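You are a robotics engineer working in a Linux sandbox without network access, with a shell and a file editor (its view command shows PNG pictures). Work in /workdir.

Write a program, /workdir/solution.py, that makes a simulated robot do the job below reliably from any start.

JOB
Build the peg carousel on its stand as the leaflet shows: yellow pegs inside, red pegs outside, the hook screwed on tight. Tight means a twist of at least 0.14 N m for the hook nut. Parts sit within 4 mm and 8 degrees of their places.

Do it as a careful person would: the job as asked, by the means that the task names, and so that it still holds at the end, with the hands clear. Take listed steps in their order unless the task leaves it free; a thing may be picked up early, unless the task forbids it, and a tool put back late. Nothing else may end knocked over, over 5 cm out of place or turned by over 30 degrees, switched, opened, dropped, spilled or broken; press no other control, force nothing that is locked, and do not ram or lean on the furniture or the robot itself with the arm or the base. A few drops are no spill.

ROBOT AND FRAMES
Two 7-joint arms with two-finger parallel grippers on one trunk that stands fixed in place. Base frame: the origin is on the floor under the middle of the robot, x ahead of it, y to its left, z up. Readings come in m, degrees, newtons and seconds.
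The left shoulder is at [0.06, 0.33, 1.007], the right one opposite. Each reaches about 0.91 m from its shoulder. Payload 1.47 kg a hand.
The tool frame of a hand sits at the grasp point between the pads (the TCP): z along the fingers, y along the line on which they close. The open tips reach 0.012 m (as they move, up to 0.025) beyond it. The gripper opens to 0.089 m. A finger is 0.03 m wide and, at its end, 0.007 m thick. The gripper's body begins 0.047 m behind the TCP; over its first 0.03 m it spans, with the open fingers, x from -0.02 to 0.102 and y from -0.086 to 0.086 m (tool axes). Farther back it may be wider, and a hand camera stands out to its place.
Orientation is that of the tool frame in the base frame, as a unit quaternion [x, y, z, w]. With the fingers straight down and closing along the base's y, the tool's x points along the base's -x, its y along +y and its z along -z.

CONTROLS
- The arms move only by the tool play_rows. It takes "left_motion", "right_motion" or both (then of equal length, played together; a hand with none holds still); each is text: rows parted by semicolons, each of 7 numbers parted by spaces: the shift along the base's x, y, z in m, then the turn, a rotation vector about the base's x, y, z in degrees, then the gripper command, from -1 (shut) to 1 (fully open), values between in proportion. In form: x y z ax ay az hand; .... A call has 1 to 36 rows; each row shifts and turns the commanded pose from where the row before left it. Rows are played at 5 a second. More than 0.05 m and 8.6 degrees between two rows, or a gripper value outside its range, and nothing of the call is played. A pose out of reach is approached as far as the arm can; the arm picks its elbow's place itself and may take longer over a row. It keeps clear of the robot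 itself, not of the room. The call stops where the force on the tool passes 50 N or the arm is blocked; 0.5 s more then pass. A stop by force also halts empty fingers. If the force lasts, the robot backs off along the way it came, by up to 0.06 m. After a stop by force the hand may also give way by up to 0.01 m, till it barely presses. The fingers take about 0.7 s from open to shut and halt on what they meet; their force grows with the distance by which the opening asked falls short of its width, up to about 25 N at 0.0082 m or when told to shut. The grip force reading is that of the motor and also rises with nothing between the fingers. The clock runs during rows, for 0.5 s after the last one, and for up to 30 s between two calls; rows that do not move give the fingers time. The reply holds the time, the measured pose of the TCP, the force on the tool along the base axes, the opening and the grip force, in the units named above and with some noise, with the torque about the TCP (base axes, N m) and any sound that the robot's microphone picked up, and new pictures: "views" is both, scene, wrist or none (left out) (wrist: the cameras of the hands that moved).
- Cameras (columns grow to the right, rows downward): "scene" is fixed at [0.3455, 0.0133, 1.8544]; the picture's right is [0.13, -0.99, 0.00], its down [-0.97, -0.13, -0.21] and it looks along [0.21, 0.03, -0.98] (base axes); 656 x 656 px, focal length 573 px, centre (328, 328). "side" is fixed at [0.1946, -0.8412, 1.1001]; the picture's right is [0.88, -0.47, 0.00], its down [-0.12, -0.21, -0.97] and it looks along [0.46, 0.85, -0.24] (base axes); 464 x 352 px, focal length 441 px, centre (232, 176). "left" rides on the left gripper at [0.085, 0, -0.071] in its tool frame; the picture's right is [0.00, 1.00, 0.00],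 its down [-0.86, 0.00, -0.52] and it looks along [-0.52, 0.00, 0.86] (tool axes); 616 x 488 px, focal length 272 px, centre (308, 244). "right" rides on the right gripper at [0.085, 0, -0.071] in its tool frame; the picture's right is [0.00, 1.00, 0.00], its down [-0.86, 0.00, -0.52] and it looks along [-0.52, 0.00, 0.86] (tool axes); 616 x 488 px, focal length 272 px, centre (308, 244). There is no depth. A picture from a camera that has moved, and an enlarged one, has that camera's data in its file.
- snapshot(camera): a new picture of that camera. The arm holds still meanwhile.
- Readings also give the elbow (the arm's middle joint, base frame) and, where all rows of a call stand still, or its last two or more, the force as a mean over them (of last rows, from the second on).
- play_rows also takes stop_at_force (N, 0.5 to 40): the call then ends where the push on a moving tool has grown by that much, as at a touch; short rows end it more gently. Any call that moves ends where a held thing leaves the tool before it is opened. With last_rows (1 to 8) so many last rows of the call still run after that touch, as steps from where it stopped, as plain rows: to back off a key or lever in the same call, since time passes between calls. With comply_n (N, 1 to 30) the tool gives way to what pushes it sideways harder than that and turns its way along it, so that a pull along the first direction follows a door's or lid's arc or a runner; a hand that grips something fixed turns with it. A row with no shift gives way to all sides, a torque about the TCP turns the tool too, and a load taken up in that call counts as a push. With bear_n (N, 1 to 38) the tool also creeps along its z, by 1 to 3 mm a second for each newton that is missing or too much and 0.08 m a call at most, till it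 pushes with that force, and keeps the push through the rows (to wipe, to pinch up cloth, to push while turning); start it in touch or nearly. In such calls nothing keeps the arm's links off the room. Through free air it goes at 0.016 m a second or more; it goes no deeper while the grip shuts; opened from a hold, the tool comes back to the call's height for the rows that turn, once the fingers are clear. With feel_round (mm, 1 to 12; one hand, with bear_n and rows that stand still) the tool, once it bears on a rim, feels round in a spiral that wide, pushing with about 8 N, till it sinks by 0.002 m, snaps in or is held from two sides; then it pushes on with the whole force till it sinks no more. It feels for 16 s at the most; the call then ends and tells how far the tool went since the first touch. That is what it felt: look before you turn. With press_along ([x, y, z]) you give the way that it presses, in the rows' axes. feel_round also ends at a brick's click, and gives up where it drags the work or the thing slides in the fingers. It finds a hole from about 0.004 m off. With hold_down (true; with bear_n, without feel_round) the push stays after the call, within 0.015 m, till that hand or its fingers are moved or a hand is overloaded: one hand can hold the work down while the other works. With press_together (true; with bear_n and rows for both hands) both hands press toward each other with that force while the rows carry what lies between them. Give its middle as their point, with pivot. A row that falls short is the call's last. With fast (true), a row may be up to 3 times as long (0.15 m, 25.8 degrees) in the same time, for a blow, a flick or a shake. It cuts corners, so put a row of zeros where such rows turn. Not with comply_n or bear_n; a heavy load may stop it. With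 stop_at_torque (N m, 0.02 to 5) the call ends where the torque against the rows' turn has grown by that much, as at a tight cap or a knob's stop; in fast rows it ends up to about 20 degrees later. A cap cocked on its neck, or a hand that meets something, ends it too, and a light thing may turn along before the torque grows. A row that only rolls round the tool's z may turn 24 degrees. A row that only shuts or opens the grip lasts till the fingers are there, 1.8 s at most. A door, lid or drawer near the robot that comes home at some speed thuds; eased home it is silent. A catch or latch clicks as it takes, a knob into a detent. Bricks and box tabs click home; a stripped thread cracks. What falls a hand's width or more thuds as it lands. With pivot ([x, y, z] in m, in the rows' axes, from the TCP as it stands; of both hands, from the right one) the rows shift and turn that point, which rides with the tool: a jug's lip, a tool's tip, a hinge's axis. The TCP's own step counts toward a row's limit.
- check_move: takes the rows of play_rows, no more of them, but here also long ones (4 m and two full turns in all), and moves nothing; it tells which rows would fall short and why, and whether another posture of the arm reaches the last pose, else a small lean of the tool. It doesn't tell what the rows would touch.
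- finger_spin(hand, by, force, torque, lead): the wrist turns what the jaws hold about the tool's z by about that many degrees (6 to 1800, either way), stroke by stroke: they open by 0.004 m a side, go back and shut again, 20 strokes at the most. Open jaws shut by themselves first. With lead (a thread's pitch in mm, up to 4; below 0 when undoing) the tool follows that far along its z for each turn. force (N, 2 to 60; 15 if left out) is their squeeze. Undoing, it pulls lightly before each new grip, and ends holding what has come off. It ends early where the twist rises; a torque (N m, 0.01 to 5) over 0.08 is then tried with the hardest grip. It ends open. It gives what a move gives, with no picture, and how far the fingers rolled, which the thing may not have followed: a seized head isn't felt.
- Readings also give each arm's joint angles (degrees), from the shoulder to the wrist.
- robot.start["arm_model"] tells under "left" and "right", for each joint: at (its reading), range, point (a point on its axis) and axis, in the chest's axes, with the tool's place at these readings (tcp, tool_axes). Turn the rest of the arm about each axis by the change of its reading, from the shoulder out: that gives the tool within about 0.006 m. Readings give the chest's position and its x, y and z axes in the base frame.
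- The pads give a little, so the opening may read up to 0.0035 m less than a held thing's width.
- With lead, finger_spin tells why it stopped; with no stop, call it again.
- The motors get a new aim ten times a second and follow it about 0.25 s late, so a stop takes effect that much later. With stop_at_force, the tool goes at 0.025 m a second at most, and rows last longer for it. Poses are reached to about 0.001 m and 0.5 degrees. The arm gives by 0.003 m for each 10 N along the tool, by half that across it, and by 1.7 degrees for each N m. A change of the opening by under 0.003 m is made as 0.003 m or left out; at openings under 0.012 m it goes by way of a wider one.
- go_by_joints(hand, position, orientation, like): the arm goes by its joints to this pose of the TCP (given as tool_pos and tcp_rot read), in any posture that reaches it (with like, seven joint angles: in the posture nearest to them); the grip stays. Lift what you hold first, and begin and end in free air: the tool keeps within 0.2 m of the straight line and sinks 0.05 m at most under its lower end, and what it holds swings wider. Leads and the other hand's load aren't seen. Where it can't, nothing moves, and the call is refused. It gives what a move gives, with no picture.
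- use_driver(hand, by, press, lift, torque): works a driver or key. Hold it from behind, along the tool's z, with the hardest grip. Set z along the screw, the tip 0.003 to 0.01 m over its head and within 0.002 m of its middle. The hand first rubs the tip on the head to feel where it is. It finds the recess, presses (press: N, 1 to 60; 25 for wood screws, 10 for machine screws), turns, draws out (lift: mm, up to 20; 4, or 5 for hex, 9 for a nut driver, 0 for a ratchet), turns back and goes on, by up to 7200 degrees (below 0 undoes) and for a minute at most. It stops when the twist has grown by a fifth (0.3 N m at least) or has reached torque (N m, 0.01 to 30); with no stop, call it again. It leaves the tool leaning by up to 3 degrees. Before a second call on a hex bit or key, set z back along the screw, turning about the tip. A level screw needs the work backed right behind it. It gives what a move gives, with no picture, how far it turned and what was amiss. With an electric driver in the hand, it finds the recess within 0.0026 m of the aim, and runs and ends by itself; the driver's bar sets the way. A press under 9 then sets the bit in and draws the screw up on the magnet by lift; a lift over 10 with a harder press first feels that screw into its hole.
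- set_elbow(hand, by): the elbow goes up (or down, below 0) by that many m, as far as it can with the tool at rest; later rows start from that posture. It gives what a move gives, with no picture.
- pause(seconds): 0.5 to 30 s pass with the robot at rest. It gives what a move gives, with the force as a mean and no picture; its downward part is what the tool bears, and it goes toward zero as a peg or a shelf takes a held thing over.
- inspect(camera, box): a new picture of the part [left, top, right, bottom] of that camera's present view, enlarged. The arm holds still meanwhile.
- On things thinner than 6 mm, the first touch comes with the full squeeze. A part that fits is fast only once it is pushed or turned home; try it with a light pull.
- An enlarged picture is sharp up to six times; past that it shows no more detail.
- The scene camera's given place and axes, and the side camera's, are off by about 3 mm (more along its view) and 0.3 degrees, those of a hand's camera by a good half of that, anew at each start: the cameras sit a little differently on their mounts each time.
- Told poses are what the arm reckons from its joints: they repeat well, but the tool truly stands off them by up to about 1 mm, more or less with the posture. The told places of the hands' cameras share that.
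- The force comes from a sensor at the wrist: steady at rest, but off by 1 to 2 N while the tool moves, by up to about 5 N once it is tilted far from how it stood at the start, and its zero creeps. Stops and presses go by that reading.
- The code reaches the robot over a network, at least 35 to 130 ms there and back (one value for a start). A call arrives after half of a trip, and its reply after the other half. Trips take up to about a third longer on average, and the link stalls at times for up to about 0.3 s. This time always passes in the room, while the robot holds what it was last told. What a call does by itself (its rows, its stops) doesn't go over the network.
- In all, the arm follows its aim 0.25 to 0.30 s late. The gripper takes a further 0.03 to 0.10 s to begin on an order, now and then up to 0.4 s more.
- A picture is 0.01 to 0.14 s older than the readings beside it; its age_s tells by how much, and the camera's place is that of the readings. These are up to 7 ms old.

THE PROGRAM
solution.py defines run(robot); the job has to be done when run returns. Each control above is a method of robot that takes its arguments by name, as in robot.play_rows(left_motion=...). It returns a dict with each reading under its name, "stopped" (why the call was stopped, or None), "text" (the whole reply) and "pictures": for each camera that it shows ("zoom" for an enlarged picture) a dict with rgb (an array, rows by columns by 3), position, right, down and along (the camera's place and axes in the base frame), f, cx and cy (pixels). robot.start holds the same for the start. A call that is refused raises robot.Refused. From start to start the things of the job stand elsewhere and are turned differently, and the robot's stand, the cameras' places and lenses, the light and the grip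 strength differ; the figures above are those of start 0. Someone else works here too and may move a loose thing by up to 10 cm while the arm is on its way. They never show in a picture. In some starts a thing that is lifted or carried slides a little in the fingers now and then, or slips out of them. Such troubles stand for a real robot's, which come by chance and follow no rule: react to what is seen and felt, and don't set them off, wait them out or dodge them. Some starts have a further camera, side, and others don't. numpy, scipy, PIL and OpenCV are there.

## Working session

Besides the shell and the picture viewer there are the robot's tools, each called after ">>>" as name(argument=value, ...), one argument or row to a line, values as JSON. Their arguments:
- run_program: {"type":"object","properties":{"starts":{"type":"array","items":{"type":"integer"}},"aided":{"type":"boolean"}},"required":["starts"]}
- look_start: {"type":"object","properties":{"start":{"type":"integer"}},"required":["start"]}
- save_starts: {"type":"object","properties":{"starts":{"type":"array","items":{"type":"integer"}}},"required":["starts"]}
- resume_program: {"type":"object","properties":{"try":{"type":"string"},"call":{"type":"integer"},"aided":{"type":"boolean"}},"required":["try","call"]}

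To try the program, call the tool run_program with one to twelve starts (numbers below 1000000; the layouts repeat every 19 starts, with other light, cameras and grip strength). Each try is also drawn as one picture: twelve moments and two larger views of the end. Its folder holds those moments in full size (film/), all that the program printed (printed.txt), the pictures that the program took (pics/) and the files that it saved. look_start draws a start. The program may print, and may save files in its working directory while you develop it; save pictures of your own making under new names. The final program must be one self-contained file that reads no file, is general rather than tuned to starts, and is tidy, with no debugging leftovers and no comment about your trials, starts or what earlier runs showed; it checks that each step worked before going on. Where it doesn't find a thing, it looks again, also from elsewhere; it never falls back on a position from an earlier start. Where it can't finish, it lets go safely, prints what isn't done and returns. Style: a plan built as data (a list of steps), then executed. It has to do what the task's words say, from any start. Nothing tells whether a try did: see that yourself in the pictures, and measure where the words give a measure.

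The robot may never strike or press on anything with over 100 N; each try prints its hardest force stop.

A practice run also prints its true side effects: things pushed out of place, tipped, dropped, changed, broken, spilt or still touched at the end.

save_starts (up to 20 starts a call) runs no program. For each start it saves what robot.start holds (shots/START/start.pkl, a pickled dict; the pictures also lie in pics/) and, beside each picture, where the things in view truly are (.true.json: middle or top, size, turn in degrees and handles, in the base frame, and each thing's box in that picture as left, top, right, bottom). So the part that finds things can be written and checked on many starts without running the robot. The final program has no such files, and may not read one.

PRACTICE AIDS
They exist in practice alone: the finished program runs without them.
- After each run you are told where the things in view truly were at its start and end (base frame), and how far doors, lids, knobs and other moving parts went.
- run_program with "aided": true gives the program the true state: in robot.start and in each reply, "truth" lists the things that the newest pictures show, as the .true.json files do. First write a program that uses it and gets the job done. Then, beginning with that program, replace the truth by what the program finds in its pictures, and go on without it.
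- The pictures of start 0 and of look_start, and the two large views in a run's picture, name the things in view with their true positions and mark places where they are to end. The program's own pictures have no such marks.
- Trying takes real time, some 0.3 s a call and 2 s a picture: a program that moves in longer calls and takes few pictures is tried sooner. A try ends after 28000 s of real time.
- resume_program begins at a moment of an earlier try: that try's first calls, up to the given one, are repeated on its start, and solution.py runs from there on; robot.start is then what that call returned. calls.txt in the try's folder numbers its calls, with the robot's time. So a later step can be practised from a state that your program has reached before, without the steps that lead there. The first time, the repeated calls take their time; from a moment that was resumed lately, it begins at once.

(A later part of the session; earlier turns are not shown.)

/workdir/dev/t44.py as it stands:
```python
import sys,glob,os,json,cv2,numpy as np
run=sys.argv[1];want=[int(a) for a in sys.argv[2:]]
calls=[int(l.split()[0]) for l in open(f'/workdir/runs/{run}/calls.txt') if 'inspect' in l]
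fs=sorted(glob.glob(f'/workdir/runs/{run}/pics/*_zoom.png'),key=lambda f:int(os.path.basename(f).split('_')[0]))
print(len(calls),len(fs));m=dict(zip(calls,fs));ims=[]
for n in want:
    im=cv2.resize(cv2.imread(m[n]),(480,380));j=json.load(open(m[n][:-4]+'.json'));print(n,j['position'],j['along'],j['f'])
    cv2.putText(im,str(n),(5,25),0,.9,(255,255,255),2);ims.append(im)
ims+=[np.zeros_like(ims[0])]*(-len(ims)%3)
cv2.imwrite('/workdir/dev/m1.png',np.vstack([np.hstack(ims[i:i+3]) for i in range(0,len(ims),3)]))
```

>>> run_program(
  starts=[179,180,181,182,183,184,185,196],
)

```text
start 179: the program ran to its end; ended at 1445 s after 733 calls; force stops 0; side effects: none; picture: runs/057_start179/film.png
truly, at the start (base frame, m): carousel arm middle [0.574, 0.352, 0.778], turned -28.0 degrees; hanging peg middle [0.467, -0.304, 0.779], turned -83.0 degrees; hanging peg middle [0.668, -0.33, 0.779], turned 95.0 degrees; carousel arm middle [0.723, 0.325, 0.756], turned 162.0 degrees; hanging peg middle [0.473, -0.175, 0.779], turned 167.0 degrees; hanging peg middle [0.712, -0.243, 0.779], turned -100.0 degrees; carousel arm middle [0.496, 0.328, 0.756], turned -90.0 degrees; hanging peg middle [0.676, -0.417, 0.779], turned 165.0 degrees; hanging peg middle [0.611, -0.184, 0.779], turned -33.0 degrees; carousel arm middle [0.625, 0.258, 0.768], turned 0.0 degrees; hanging peg middle [0.465, -0.228, 0.779], turned 30.0 degrees; hanging peg middle [0.503, -0.422, 0.779], turned 28.0 degrees; carousel arm middle [0.507, 0.22, 0.756], turned -173.0 degrees; hanging peg middle [0.709, -0.053, 0.779], turned 50.0 degrees; hanging peg middle [0.71, -0.306, 0.779], turned 37.0 degrees; carousel arm middle [0.605, 0.127, 0.756], turned -114.0 degrees
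truly, at the end (base frame, m): carousel arm middle [0.634, 0.064, 0.815], turned 87.0 degrees; hanging peg middle [0.566, 0.03, 0.811], turned -32.0 degrees; hanging peg middle [0.521, -0.066, 0.811], turned -151.0 degrees; carousel arm middle [0.697, 0.023, 0.815], turned 27.0 degrees; hanging peg middle [0.634, 0.066, 0.811], turned 84.0 degrees; hanging peg middle [0.637, 0.112, 0.811], turned 84.0 degrees; carousel arm middle [0.567, 0.03, 0.815], turned 148.0 degrees; hanging peg middle [0.562, -0.045, 0.811], turned -150.0 degrees; hanging peg middle [0.739, 0.045, 0.811], turned 27.0 degrees; carousel arm middle [0.564, -0.044, 0.815], turned -153.0 degrees; hanging peg middle [0.626, -0.086, 0.811], turned -94.0 degrees; hanging peg middle [0.732, -0.078, 0.811], turned 145.0 degrees; carousel arm middle [0.626, -0.084, 0.815], turned -94.0 degrees; hanging peg middle [0.698, 0.024, 0.811], turned 22.0 degrees; hanging peg middle [0.526, 0.055, 0.811], turned 144.0 degrees; carousel arm middle [0.692, -0.051, 0.815], turned -34.0 degrees
Setback: the arm cannot be looked at from aside.
Setback: the arm has turned too far in the fingers.
The carousel is built.

start 180: the program ran to its end; ended at 1327 s after 688 calls; force stops 0; side effects: none; picture: runs/057_start180/film.png
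truly, at the start (base frame, m): carousel arm middle [0.597, 0.335, 0.77], turned 135.0 degrees; hanging peg middle [0.741, -0.277, 0.779], turned 14.0 degrees; hanging peg middle [0.733, -0.229, 0.779], turned -30.0 degrees; carousel arm middle [0.731, 0.346, 0.754], turned -1.0 degrees; hanging peg middle [0.666, -0.126, 0.779], turned -102.0 degrees; hanging peg middle [0.678, -0.44, 0.779], turned -94.0 degrees; carousel arm middle [0.499, 0.282, 0.756], turned 120.0 degrees; hanging peg middle [0.488, -0.36, 0.779], turned 47.0 degrees; hanging peg middle [0.614, -0.132, 0.779], turned 42.0 degrees; carousel arm middle [0.625, 0.258, 0.768], turned 0.0 degrees; hanging peg middle [0.479, -0.247, 0.779], turned 134.0 degrees; hanging peg middle [0.449, -0.301, 0.779], turned 31.0 degrees; carousel arm middle [0.625, 0.214, 0.768], turned 0.0 degrees; hanging peg middle [0.702, -0.17, 0.779], turned 35.0 degrees; hanging peg middle [0.681, -0.36, 0.779], turned 76.0 degrees; carousel arm middle [0.557, 0.142, 0.756], turned 133.0 degrees
truly, at the end (base frame, m): carousel arm middle [0.635, 0.065, 0.815], turned 87.0 degrees; hanging peg middle [0.694, -0.052, 0.811], turned -31.0 degrees; hanging peg middle [0.521, -0.065, 0.811], turned 32.0 degrees; carousel arm middle [0.626, -0.084, 0.815], turned -93.0 degrees; hanging peg middle [0.635, 0.066, 0.811], turned 83.0 degrees; hanging peg middle [0.623, -0.132, 0.811], turned -96.0 degrees; carousel arm middle [0.568, 0.031, 0.815], turned 147.0 degrees; hanging peg middle [0.699, 0.024, 0.811], turned -157.0 degrees; hanging peg middle [0.74, 0.044, 0.811], turned 30.0 degrees; carousel arm middle [0.564, -0.043, 0.815], turned -153.0 degrees; hanging peg middle [0.562, -0.044, 0.811], turned 30.0 degrees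; hanging peg middle [0.527, 0.056, 0.811], turned 145.0 degrees; carousel arm middle [0.692, -0.051, 0.815], turned -34.0 degrees; hanging peg middle [0.566, 0.031, 0.811], turned -32.0 degrees; hanging peg middle [0.638, 0.112, 0.811], turned 87.0 degrees; carousel arm middle [0.697, 0.023, 0.815], turned 26.0 degrees
The carousel is built.

start 181: the program ran to its end; ended at 1478 s after 756 calls; force stops 0; side effects: none; picture: runs/057_start181/film.png
truly, at the start (base frame, m): carousel arm middle [0.608, 0.424, 0.752], turned 110.0 degrees; hanging peg middle [0.564, -0.354, 0.779], turned 88.0 degrees; hanging peg middle [0.57, -0.455, 0.77], turned -91.0 degrees; carousel arm middle [0.633, 0.295, 0.78], turned 172.0 degrees; hanging peg middle [0.659, 0.123, 0.779], turned 166.0 degrees; hanging peg middle [0.479, -0.295, 0.779], turned -79.0 degrees; carousel arm middle [0.5, 0.231, 0.756], turned 40.0 degrees; hanging peg middle [0.682, -0.43, 0.779], turned -162.0 degrees; hanging peg middle [0.517, 0.003, 0.779], turned 126.0 degrees; carousel arm middle [0.625, 0.258, 0.768], turned 0.0 degrees; hanging peg middle [0.454, -0.362, 0.779], turned 3.0 degrees; hanging peg middle [0.536, -0.403, 0.779], turned -140.0 degrees; carousel arm middle [0.625, 0.214, 0.768], turned 0.0 degrees; hanging peg middle [0.493, -0.161, 0.779], turned -3.0 degrees; hanging peg middle [0.729, -0.282, 0.779], turned -148.0 degrees; carousel arm middle [0.555, 0.108, 0.756], turned 97.0 degrees
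truly, at the end (base frame, m): carousel arm middle [0.626, -0.084, 0.815], turned -93.0 degrees; hanging peg middle [0.698, 0.025, 0.811], turned -149.0 degrees; hanging peg middle [0.636, 0.112, 0.811], turned -89.0 degrees; carousel arm middle [0.634, 0.064, 0.815], turned 88.0 degrees; hanging peg middle [0.694, -0.052, 0.811], turned 149.0 degrees; hanging peg middle [0.739, 0.047, 0.811], turned 28.0 degrees; carousel arm middle [0.696, 0.024, 0.815], turned 28.0 degrees; hanging peg middle [0.634, 0.066, 0.811], turned 83.0 degrees; hanging peg middle [0.527, 0.056, 0.811], turned -34.0 degrees; carousel arm middle [0.693, -0.051, 0.815], turned -33.0 degrees; hanging peg middle [0.566, 0.031, 0.811], turned 147.0 degrees; hanging peg middle [0.624, -0.133, 0.811], turned 87.0 degrees; carousel arm middle [0.564, -0.044, 0.815], turned -153.0 degrees; hanging peg middle [0.562, -0.045, 0.811], turned 30.0 degrees; hanging peg middle [0.733, -0.077, 0.811], turned 147.0 degrees; carousel arm middle [0.567, 0.03, 0.815], turned 148.0 degrees
Setback: the fingers have no room at the arm.
The carousel is built.

start 182: the program ran to its end; ended at 1339 s after 714 calls; force stops 0; side effects: none; picture: runs/057_start182/film.png
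truly, at the start (base frame, m): carousel arm middle [0.575, 0.44, 0.768], turned 0.0 degrees; hanging peg middle [0.419, -0.18, 0.779], turned 6.0 degrees; hanging peg middle [0.525, -0.354, 0.779], turned -43.0 degrees; carousel arm middle [0.475, 0.419, 0.756], turned -103.0 degrees; hanging peg middle [0.419, 0.138, 0.779], turned -9.0 degrees; hanging peg middle [0.464, -0.345, 0.779], turned 7.0 degrees; carousel arm middle [0.676, 0.314, 0.756], turned 85.0 degrees; hanging peg middle [0.673, -0.3, 0.779], turned 47.0 degrees; hanging peg middle [0.691, -0.125, 0.779], turned 156.0 degrees; carousel arm middle [0.575, 0.308, 0.768], turned 0.0 degrees; hanging peg middle [0.388, -0.24, 0.77], turned -78.0 degrees; hanging peg middle [0.593, -0.339, 0.779], turned 14.0 degrees; carousel arm middle [0.575, 0.264, 0.768], turned 0.0 degrees; hanging peg middle [0.558, -0.028, 0.779], turned -70.0 degrees; hanging peg middle [0.501, -0.259, 0.779], turned -180.0 degrees; carousel arm middle [0.585, 0.179, 0.756], turned -59.0 degrees
truly, at the end (base frame, m): carousel arm middle [0.513, 0.008, 0.814], turned -154.0 degrees; hanging peg middle [0.586, 0.116, 0.811], turned 88.0 degrees; hanging peg middle [0.681, -0.028, 0.81], turned 145.0 degrees; carousel arm middle [0.518, 0.082, 0.814], turned 146.0 degrees; hanging peg middle [0.512, 0.007, 0.811], turned -155.0 degrees; hanging peg middle [0.478, 0.109, 0.811], turned 146.0 degrees; carousel arm middle [0.647, 0.073, 0.814], turned 26.0 degrees; hanging peg middle [0.575, -0.036, 0.811], turned -94.0 degrees; hanging peg middle [0.589, 0.162, 0.81], turned -94.0 degrees; carousel arm middle [0.642, -0.001, 0.814], turned -34.0 degrees; hanging peg middle [0.649, 0.074, 0.811], turned 26.0 degrees; hanging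 peg middle [0.571, -0.082, 0.811], turned -93.0 degrees; carousel arm middle [0.586, 0.115, 0.814], turned 86.0 degrees; hanging peg middle [0.517, 0.083, 0.811], turned -35.0 degrees; hanging peg middle [0.47, -0.013, 0.81], turned 27.0 degrees; carousel arm middle [0.575, -0.034, 0.814], turned -94.0 degrees
The carousel is built.

start 183: the program ran to its end; ended at 1393 s after 718 calls; force stops 0; side effects: none; picture: runs/057_start183/film.png
truly, at the start (base frame, m): carousel arm middle [0.629, 0.482, 0.752], turned 75.0 degrees; hanging peg middle [0.617, -0.343, 0.779], turned 97.0 degrees; hanging peg middle [0.47, -0.376, 0.779], turned 145.0 degrees; carousel arm middle [0.575, 0.396, 0.768], turned 0.0 degrees; hanging peg middle [0.413, 0.01, 0.779], turned -27.0 degrees; hanging peg middle [0.528, -0.381, 0.779], turned -96.0 degrees; carousel arm middle [0.575, 0.352, 0.768], turned 0.0 degrees; hanging peg middle [0.663, -0.267, 0.779], turned -30.0 degrees; hanging peg middle [0.563, -0.07, 0.779], turned 144.0 degrees; carousel arm middle [0.665, 0.282, 0.756], turned -91.0 degrees; hanging peg middle [0.42, -0.338, 0.779], turned 71.0 degrees; hanging peg middle [0.492, -0.332, 0.779], turned -164.0 degrees; carousel arm middle [0.453, 0.369, 0.756], turned 58.0 degrees; hanging peg middle [0.553, -0.035, 0.779], turned -17.0 degrees; hanging peg middle [0.438, -0.193, 0.779], turned 94.0 degrees; carousel arm middle [0.517, 0.179, 0.756], turned 151.0 degrees
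truly, at the end (base frame, m): carousel arm middle [0.585, 0.114, 0.814], turned 86.0 degrees; hanging peg middle [0.517, 0.081, 0.811], turned 147.0 degrees; hanging peg middle [0.681, -0.029, 0.81], turned -35.0 degrees; carousel arm middle [0.513, 0.008, 0.814], turned -154.0 degrees; hanging peg middle [0.511, 0.007, 0.811], turned -151.0 degrees; hanging peg middle [0.47, -0.013, 0.81], turned 25.0 degrees; carousel arm middle [0.642, -0.002, 0.814], turned -35.0 degrees; hanging peg middle [0.643, -0.003, 0.811], turned 146.0 degrees; hanging peg middle [0.571, -0.082, 0.811], turned 88.0 degrees; carousel arm middle [0.647, 0.072, 0.814], turned 26.0 degrees; hanging peg middle [0.575, -0.036, 0.811], turned -94.0 degrees; hanging peg middle [0.478, 0.107, 0.81], turned -33.0 degrees; carousel arm middle [0.575, -0.035, 0.814], turned -94.0 degrees; hanging peg middle [0.585, 0.116, 0.811], turned -93.0 degrees; hanging peg middle [0.588, 0.162, 0.811], turned -93.0 degrees; carousel arm middle [0.518, 0.08, 0.814], turned 147.0 degrees
The carousel is built.

start 184: the program ran to its end; ended at 1316 s after 658 calls; force stops 0; side effects: none; picture: runs/057_start184/film.png
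truly, at the start (base frame, m): carousel arm middle [0.722, 0.384, 0.752], turned 31.0 degrees; hanging peg middle [0.507, -0.449, 0.779], turned 58.0 degrees; hanging peg middle [0.547, -0.441, 0.779], turned -164.0 degrees; carousel arm middle [0.675, 0.296, 0.768], turned 0.0 degrees; hanging peg middle [0.755, -0.066, 0.779], turned -84.0 degrees; hanging peg middle [0.762, -0.415, 0.779], turned 93.0 degrees; carousel arm middle [0.675, 0.252, 0.768], turned 0.0 degrees; hanging peg middle [0.741, -0.352, 0.779], turned -157.0 degrees; hanging peg middle [0.544, -0.029, 0.779], turned -38.0 degrees; carousel arm middle [0.79, 0.219, 0.756], turned 76.0 degrees; hanging peg middle [0.608, -0.495, 0.779], turned -139.0 degrees; hanging peg middle [0.52, -0.28, 0.779], turned -53.0 degrees; carousel arm middle [0.639, 0.152, 0.771], turned -140.0 degrees; hanging peg middle [0.714, -0.265, 0.779], turned -59.0 degrees; hanging peg middle [0.665, -0.433, 0.779], turned -119.0 degrees; carousel arm middle [0.618, 0.067, 0.756], turned 152.0 degrees
truly, at the end (base frame, m): carousel arm middle [0.744, -0.098, 0.815], turned -31.0 degrees; hanging peg middle [0.679, -0.136, 0.811], turned 89.0 degrees; hanging peg middle [0.576, 0.006, 0.811], turned -33.0 degrees; carousel arm middle [0.681, 0.015, 0.815], turned 89.0 degrees; hanging peg middle [0.613, -0.096, 0.811], turned -152.0 degrees; hanging peg middle [0.682, 0.063, 0.811], turned -91.0 degrees; carousel arm middle [0.617, -0.02, 0.815], turned 148.0 degrees; hanging peg middle [0.615, -0.019, 0.811], turned 148.0 degrees; hanging peg middle [0.573, -0.119, 0.811], turned -151.0 degrees; carousel arm middle [0.615, -0.095, 0.815], turned -151.0 degrees; hanging peg middle [0.745, -0.099, 0.811], turned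 -31.0 degrees; hanging peg middle [0.785, -0.123, 0.811], turned -31.0 degrees; carousel arm middle [0.679, -0.134, 0.815], turned -91.0 degrees; hanging peg middle [0.746, -0.022, 0.811], turned 30.0 degrees; hanging peg middle [0.787, 0.001, 0.811], turned -146.0 degrees; carousel arm middle [0.745, -0.023, 0.815], turned 30.0 degrees
The carousel is built.

start 185: the program ran to its end; ended at 1687 s after 826 calls; force stops 0; side effects: none; picture: runs/057_start185/film.png
truly, at the start (base frame, m): carousel arm middle [0.707, 0.478, 0.751], turned -156.0 degrees; hanging peg middle [0.772, -0.182, 0.779], turned 40.0 degrees; hanging peg middle [0.766, -0.237, 0.779], turned 66.0 degrees; carousel arm middle [0.675, 0.396, 0.768], turned 0.0 degrees; hanging peg middle [0.539, -0.155, 0.779], turned 9.0 degrees; hanging peg middle [0.62, -0.211, 0.774], turned 99.0 degrees; carousel arm middle [0.562, 0.274, 0.756], turned 84.0 degrees; hanging peg middle [0.727, -0.342, 0.779], turned -135.0 degrees; hanging peg middle [0.751, 0.073, 0.779], turned -143.0 degrees; carousel arm middle [0.542, 0.414, 0.756], turned 131.0 degrees; hanging peg middle [0.726, -0.253, 0.779], turned -55.0 degrees; hanging peg middle [0.541, -0.352, 0.779], turned -67.0 degrees; carousel arm middle [0.68, 0.33, 0.771], turned -6.0 degrees; hanging peg middle [0.676, -0.016, 0.779], turned -178.0 degrees; hanging peg middle [0.605, -0.338, 0.779], turned -49.0 degrees; carousel arm middle [0.611, 0.172, 0.756], turned -100.0 degrees
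truly, at the end (base frame, m): carousel arm middle [0.746, 0.075, 0.815], turned 27.0 degrees; hanging peg middle [0.613, 0.005, 0.811], turned 30.0 degrees; hanging peg middle [0.789, 0.097, 0.812], turned 28.0 degrees; carousel arm middle [0.744, 0.002, 0.815], turned -31.0 degrees; hanging peg middle [0.745, 0.001, 0.811], turned -34.0 degrees; hanging peg middle [0.576, 0.105, 0.811], turned 145.0 degrees; carousel arm middle [0.617, 0.08, 0.815], turned 148.0 degrees; hanging peg middle [0.676, -0.036, 0.811], turned -89.0 degrees; hanging peg middle [0.688, 0.162, 0.811], turned 88.0 degrees; carousel arm middle [0.676, -0.034, 0.815], turned -93.0 degrees; hanging peg middle [0.616, 0.081, 0.811], turned -28.0 degrees; hanging peg middle [0.785, -0.023, 0.811], turned -31.0 degrees; carousel arm middle [0.614, 0.006, 0.815], turned -152.0 degrees; hanging peg middle [0.685, 0.116, 0.811], turned -95.0 degrees; hanging peg middle [0.572, -0.016, 0.811], turned -153.0 degrees; carousel arm middle [0.685, 0.115, 0.815], turned 86.0 degrees
Setback: the red peg slipped out of the fingers.
The carousel is built.

start 196: the program ran to its end; ended at 1238 s after 402 calls; force stops 0; side effects: none; picture: runs/057_start196/film.png
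truly, at the start (base frame, m): carousel arm middle [0.625, 0.34, 0.768], turned 0.0 degrees; hanging peg middle [0.647, -0.46, 0.779], turned -24.0 degrees; hanging peg middle [0.733, -0.345, 0.779], turned 9.0 degrees; carousel arm middle [0.736, 0.208, 0.756], turned 101.0 degrees; hanging peg middle [0.495, -0.102, 0.779], turned -11.0 degrees; hanging peg middle [0.737, -0.302, 0.779], turned -159.0 degrees; carousel arm middle [0.538, 0.229, 0.77], turned -27.0 degrees; hanging peg middle [0.459, -0.345, 0.779], turned 99.0 degrees; hanging peg middle [0.737, -0.213, 0.779], turned 27.0 degrees; carousel arm middle [0.552, 0.285, 0.769], turned 1.0 degrees; hanging peg middle [0.469, -0.297, 0.779], turned 81.0 degrees; hanging peg middle [0.508, -0.47, 0.779], turned -118.0 degrees; carousel arm middle [0.625, 0.164, 0.768], turned 0.0 degrees; hanging peg middle [0.541, -0.213, 0.779], turned -20.0 degrees; hanging peg middle [0.735, -0.41, 0.779], turned -57.0 degrees; carousel arm middle [0.609, 0.074, 0.758], turned 53.0 degrees
truly, at the end (base frame, m): carousel arm middle [0.713, -0.11, 0.777], turned -35.0 degrees; hanging peg middle [0.647, -0.46, 0.779], turned -24.0 degrees; hanging peg middle [0.733, -0.345, 0.779], turned 9.0 degrees; carousel arm middle [0.655, -0.147, 0.8], turned -95.0 degrees; hanging peg middle [0.495, -0.102, 0.779], turned -11.0 degrees; hanging peg middle [0.737, -0.302, 0.779], turned -159.0 degrees; carousel arm middle [0.671, -0.001, 0.827], turned 82.0 degrees; hanging peg middle [0.459, -0.345, 0.779], turned 99.0 degrees; hanging peg middle [0.737, -0.213, 0.779], turned 27.0 degrees; carousel arm middle [0.719, -0.038, 0.787], turned 32.0 degrees; hanging peg middle [0.469, -0.297, 0.779], turned 81.0 degrees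; hanging peg middle [0.508, -0.47, 0.779], turned -118.0 degrees; carousel arm middle [0.61, -0.038, 0.856], turned 144.0 degrees; hanging peg middle [0.541, -0.213, 0.779], turned -20.0 degrees; hanging peg middle [0.735, -0.41, 0.779], turned -57.0 degrees; carousel arm middle [0.603, -0.113, 0.842], turned -145.0 degrees
Setback: the arm cannot be looked at from aside.
Setback: the carousel does not sit level on its stand.
Setback: the carousel does not sit level on its stand.
Setback: the carousel does not sit level on its stand.
Setback: the carousel does not sit level on its stand.
Setback: the carousel does not sit level on its stand.
Setback: the carousel does not sit level on its stand.
Setback: the carousel does not sit level on its stand.
Not done: set three arms into the slots between; start the hook on the stud; screw the hook tight; see that the carousel sits level; press the yellow pegs into the inner holes; press the red pegs into the outer holes; look the carousel over and straighten its arms.
```

View /workdir/runs/057_start196/film.png

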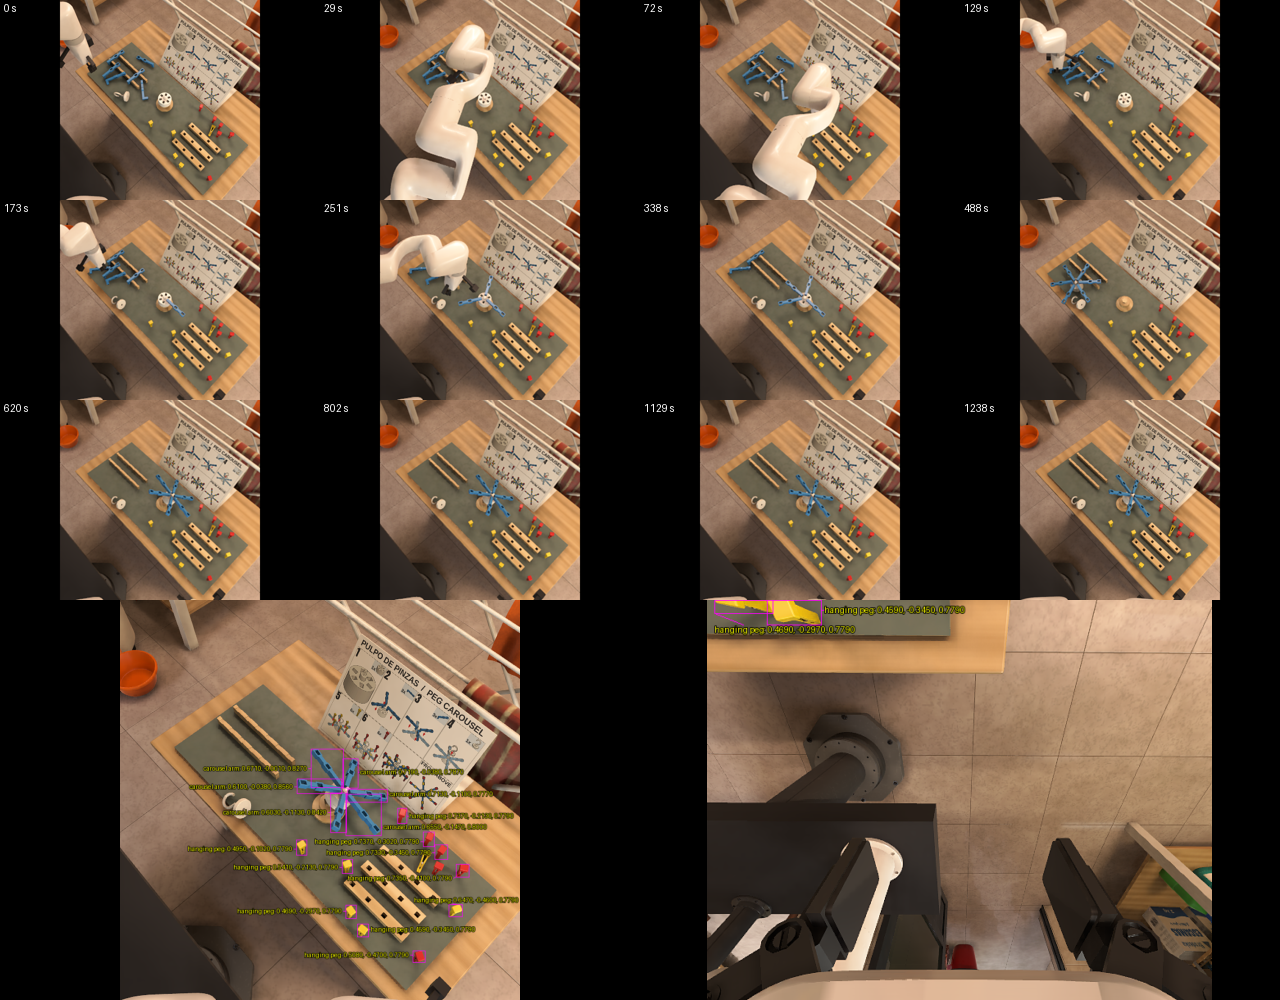

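```bash
cd /workdir; cat runs/057_start196/calls.txt | awk '$1>60 {if($4==p){c++}else{if(p)printf "%s x%d | ", first, c; first=$1" "int($2)" "substr($4,1,2); c=1}; p=$4}'; echo; grep -v "inspect$\|play_rows$\|go_by_joints$" runs/057_start196/calls.txt | head
```

```text
61 111 pl x1 | 62 111 in x1 | 63 113 pl x5 | 68 122 in x1 | 69 123 pl x5 | 74 131 in x1 | 75 137 pl x1 | 76 137 in x1 | 77 139 pl x5 | 82 151 in x1 | 83 153 pl x4 | 87 158 in x1 | 88 160 pl x2 | 90 162 in x1 | 91 173 pl x2 | 93 173 in x2 | 95 175 pl x5 | 100 184 in x1 | 101 186 pl x3 | 104 190 in x1 | 105 191 pl x2 | 107 193 in x1 | 108 201 pl x2 | 110 207 in x1 | 111 208 pl x5 | 116 221 in x1 | 117 222 pl x3 | 120 227 in x1 | 121 228 pl x2 | 123 230 in x1 | 124 235 pl x1 | 125 236 go x1 | 126 236 in x7 | 133 242 pl x1 | 134 242 in x4 | 138 246 pl x1 | 139 246 in x4 | 143 251 pl x1 | 144 251 in x4 | 148 277 pl x1 | 149 277 in x1 | 150 279 pl x5 | 155 290 in x1 | 156 293 pl x1 | 157 293 in x1 | 158 295 pl x6 | 164 312 go x1 | 165 315 pl x1 | 166 315 in x1 | 167 317 pl x5 | 172 322 in x1 | 173 324 pl x2 | 175 326 in x1 | 176 337 pl x1 | 177 339 go x1 | 178 342 pl x1 | 179 342 in x2 | 181 344 pl x5 | 186 354 in x1 | 187 357 pl x1 | 188 357 in x1 | 189 358 pl x7 | 196 374 in x1 | 197 375 pl x3 | 200 379 in x1 | 201 380 pl x2 | 203 382 in x1 | 204 391 pl x2 | 206 397 in x1 | 207 398 pl x5 | 212 407 in x1 | 213 409 pl x4 | 217 414 in x1 | 218 417 pl x1 | 219 417 in x1 | 220 422 pl x1 | 221 425 go x1 | 222 429 pl x1 | 223 429 in x1 | 224 431 pl x4 | 228 437 in x1 | 229 441 pl x1 | 230 441 in x7 | 237 444 pl x1 | 238 444 in x4 | 242 447 pl x1 | 243 447 in x4 | 247 455 pl x1 | 248 455 in x4 | 252 487 pl x2 | 254 493 in x1 | 255 494 pl x5 | 260 506 in x1 | 261 508 pl x2 | 263 510 in x1 | 264 511 pl x7 | 271 519 in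 x1 | 272 520 pl x2 | 274 522 in x1 | 275 528 pl x2 | 277 535 in x1 | 278 544 pl x2 | 280 550 in x1 | 281 562 pl x2 | 283 566 in x1 | 284 576 pl x2 | 286 580 in x1 | 287 594 pl x1 | 288 595 go x1 | 289 601 pl x1 | 290 601 in x1 | 291 619 pl x2 | 293 625 in x1 | 294 641 pl x2 | 296 648 in x1 | 297 657 pl x2 | 299 662 in x1 | 300 672 pl x2 | 302 676 in x1 | 303 687 pl x2 | 305 691 in x1 | 306 705 pl x2 | 308 711 in x1 | 309 729 pl x2 | 311 735 in x1 | 312 756 pl x2 | 314 763 in x1 | 315 772 pl x2 | 317 777 in x1 | 318 786 pl x2 | 320 790 in x1 | 321 801 pl x2 | 323 805 in x1 | 324 814 pl x2 | 326 820 in x1 | 327 831 pl x2 | 329 837 in x1 | 330 850 pl x2 | 332 856 in x1 | 333 864 pl x2 | 335 869 in x1 | 336 876 pl x2 | 338 880 in x1 | 339 888 pl x2 | 341 892 in x1 | 342 901 pl x2 | 344 907 in x1 | 345 919 pl x2 | 347 925 in x1 | 348 938 pl x2 | 350 945 in x1 | 351 952 pl x2 | 353 957 in x1 | 354 964 pl x2 | 356 968 in x1 | 357 976 pl x2 | 359 980 in x1 | 360 988 pl x2 | 362 994 in x1 | 363 1006 pl x2 | 365 1012 in x1 | 366 1025 pl x2 | 368 1031 in x1 | 369 1039 pl x2 | 371 1044 in x1 | 372 1051 pl x2 | 374 1055 in x1 | 375 1064 pl x2 | 377 1068 in x1 | 378 1081 pl x2 | 380 1087 in x1 | 381 1103 pl x2 | 383 1109 in x1 | 384 1129 pl x2 | 386 1135 in x1 | 387 1144 pl x2 | 389 1149 in x1 | 390 1159 pl x2 | 392 1163 in x1 | 393 1174 pl x2 | 395 1178 in x1 | 396 1190 pl x2 | 398 1196 in x1 | 399 1213 pl x2 | 401 1219 in x1 | 
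```

```bash
cd /workdir && python dev/t44.py 057_start196 206 212 217 219 223 228 254 260 263 271 274 277
```

```text
161 161
206 [0.4855, 0.3408, 0.9221] [0.7211, 0.0021, -0.6928] 816.0
212 [0.5726, -0.0266, 0.922] [0.6298, -0.3599, -0.6883] 427.5
217 [0.5738, -0.0293, 0.8931] [0.6413, -0.3443, -0.6856] 594.3
219 [0.5743, -0.0284, 0.9198] [0.63, -0.351, -0.6927] 424.6
223 [0.5763, 0.1392, 0.9271] [-0.5926, 0.5648, -0.5744] 428.9
228 [0.5764, 0.1393, 0.9594] [-0.5922, 0.5739, -0.5657] 711.9
254 [0.5574, 0.1688, 0.9594] [-0.4721, 0.3644, -0.8027] 871.3
260 [0.5727, -0.0287, 0.9221] [0.627, -0.3552, -0.6934] 425.7
263 [0.6065, -0.0478, 0.9513] [0.6268, -0.3548, -0.6936] 857.9
271 [0.5766, -0.0256, 0.9048] [0.6076, -0.3946, -0.6893] 610.5
274 [0.5761, -0.0247, 0.9793] [0.6078, -0.3942, -0.6894] 502.0
277 [0.4482, 0.0447, 1.0261] [0.6731, -0.3876, -0.6298] 578.7
```

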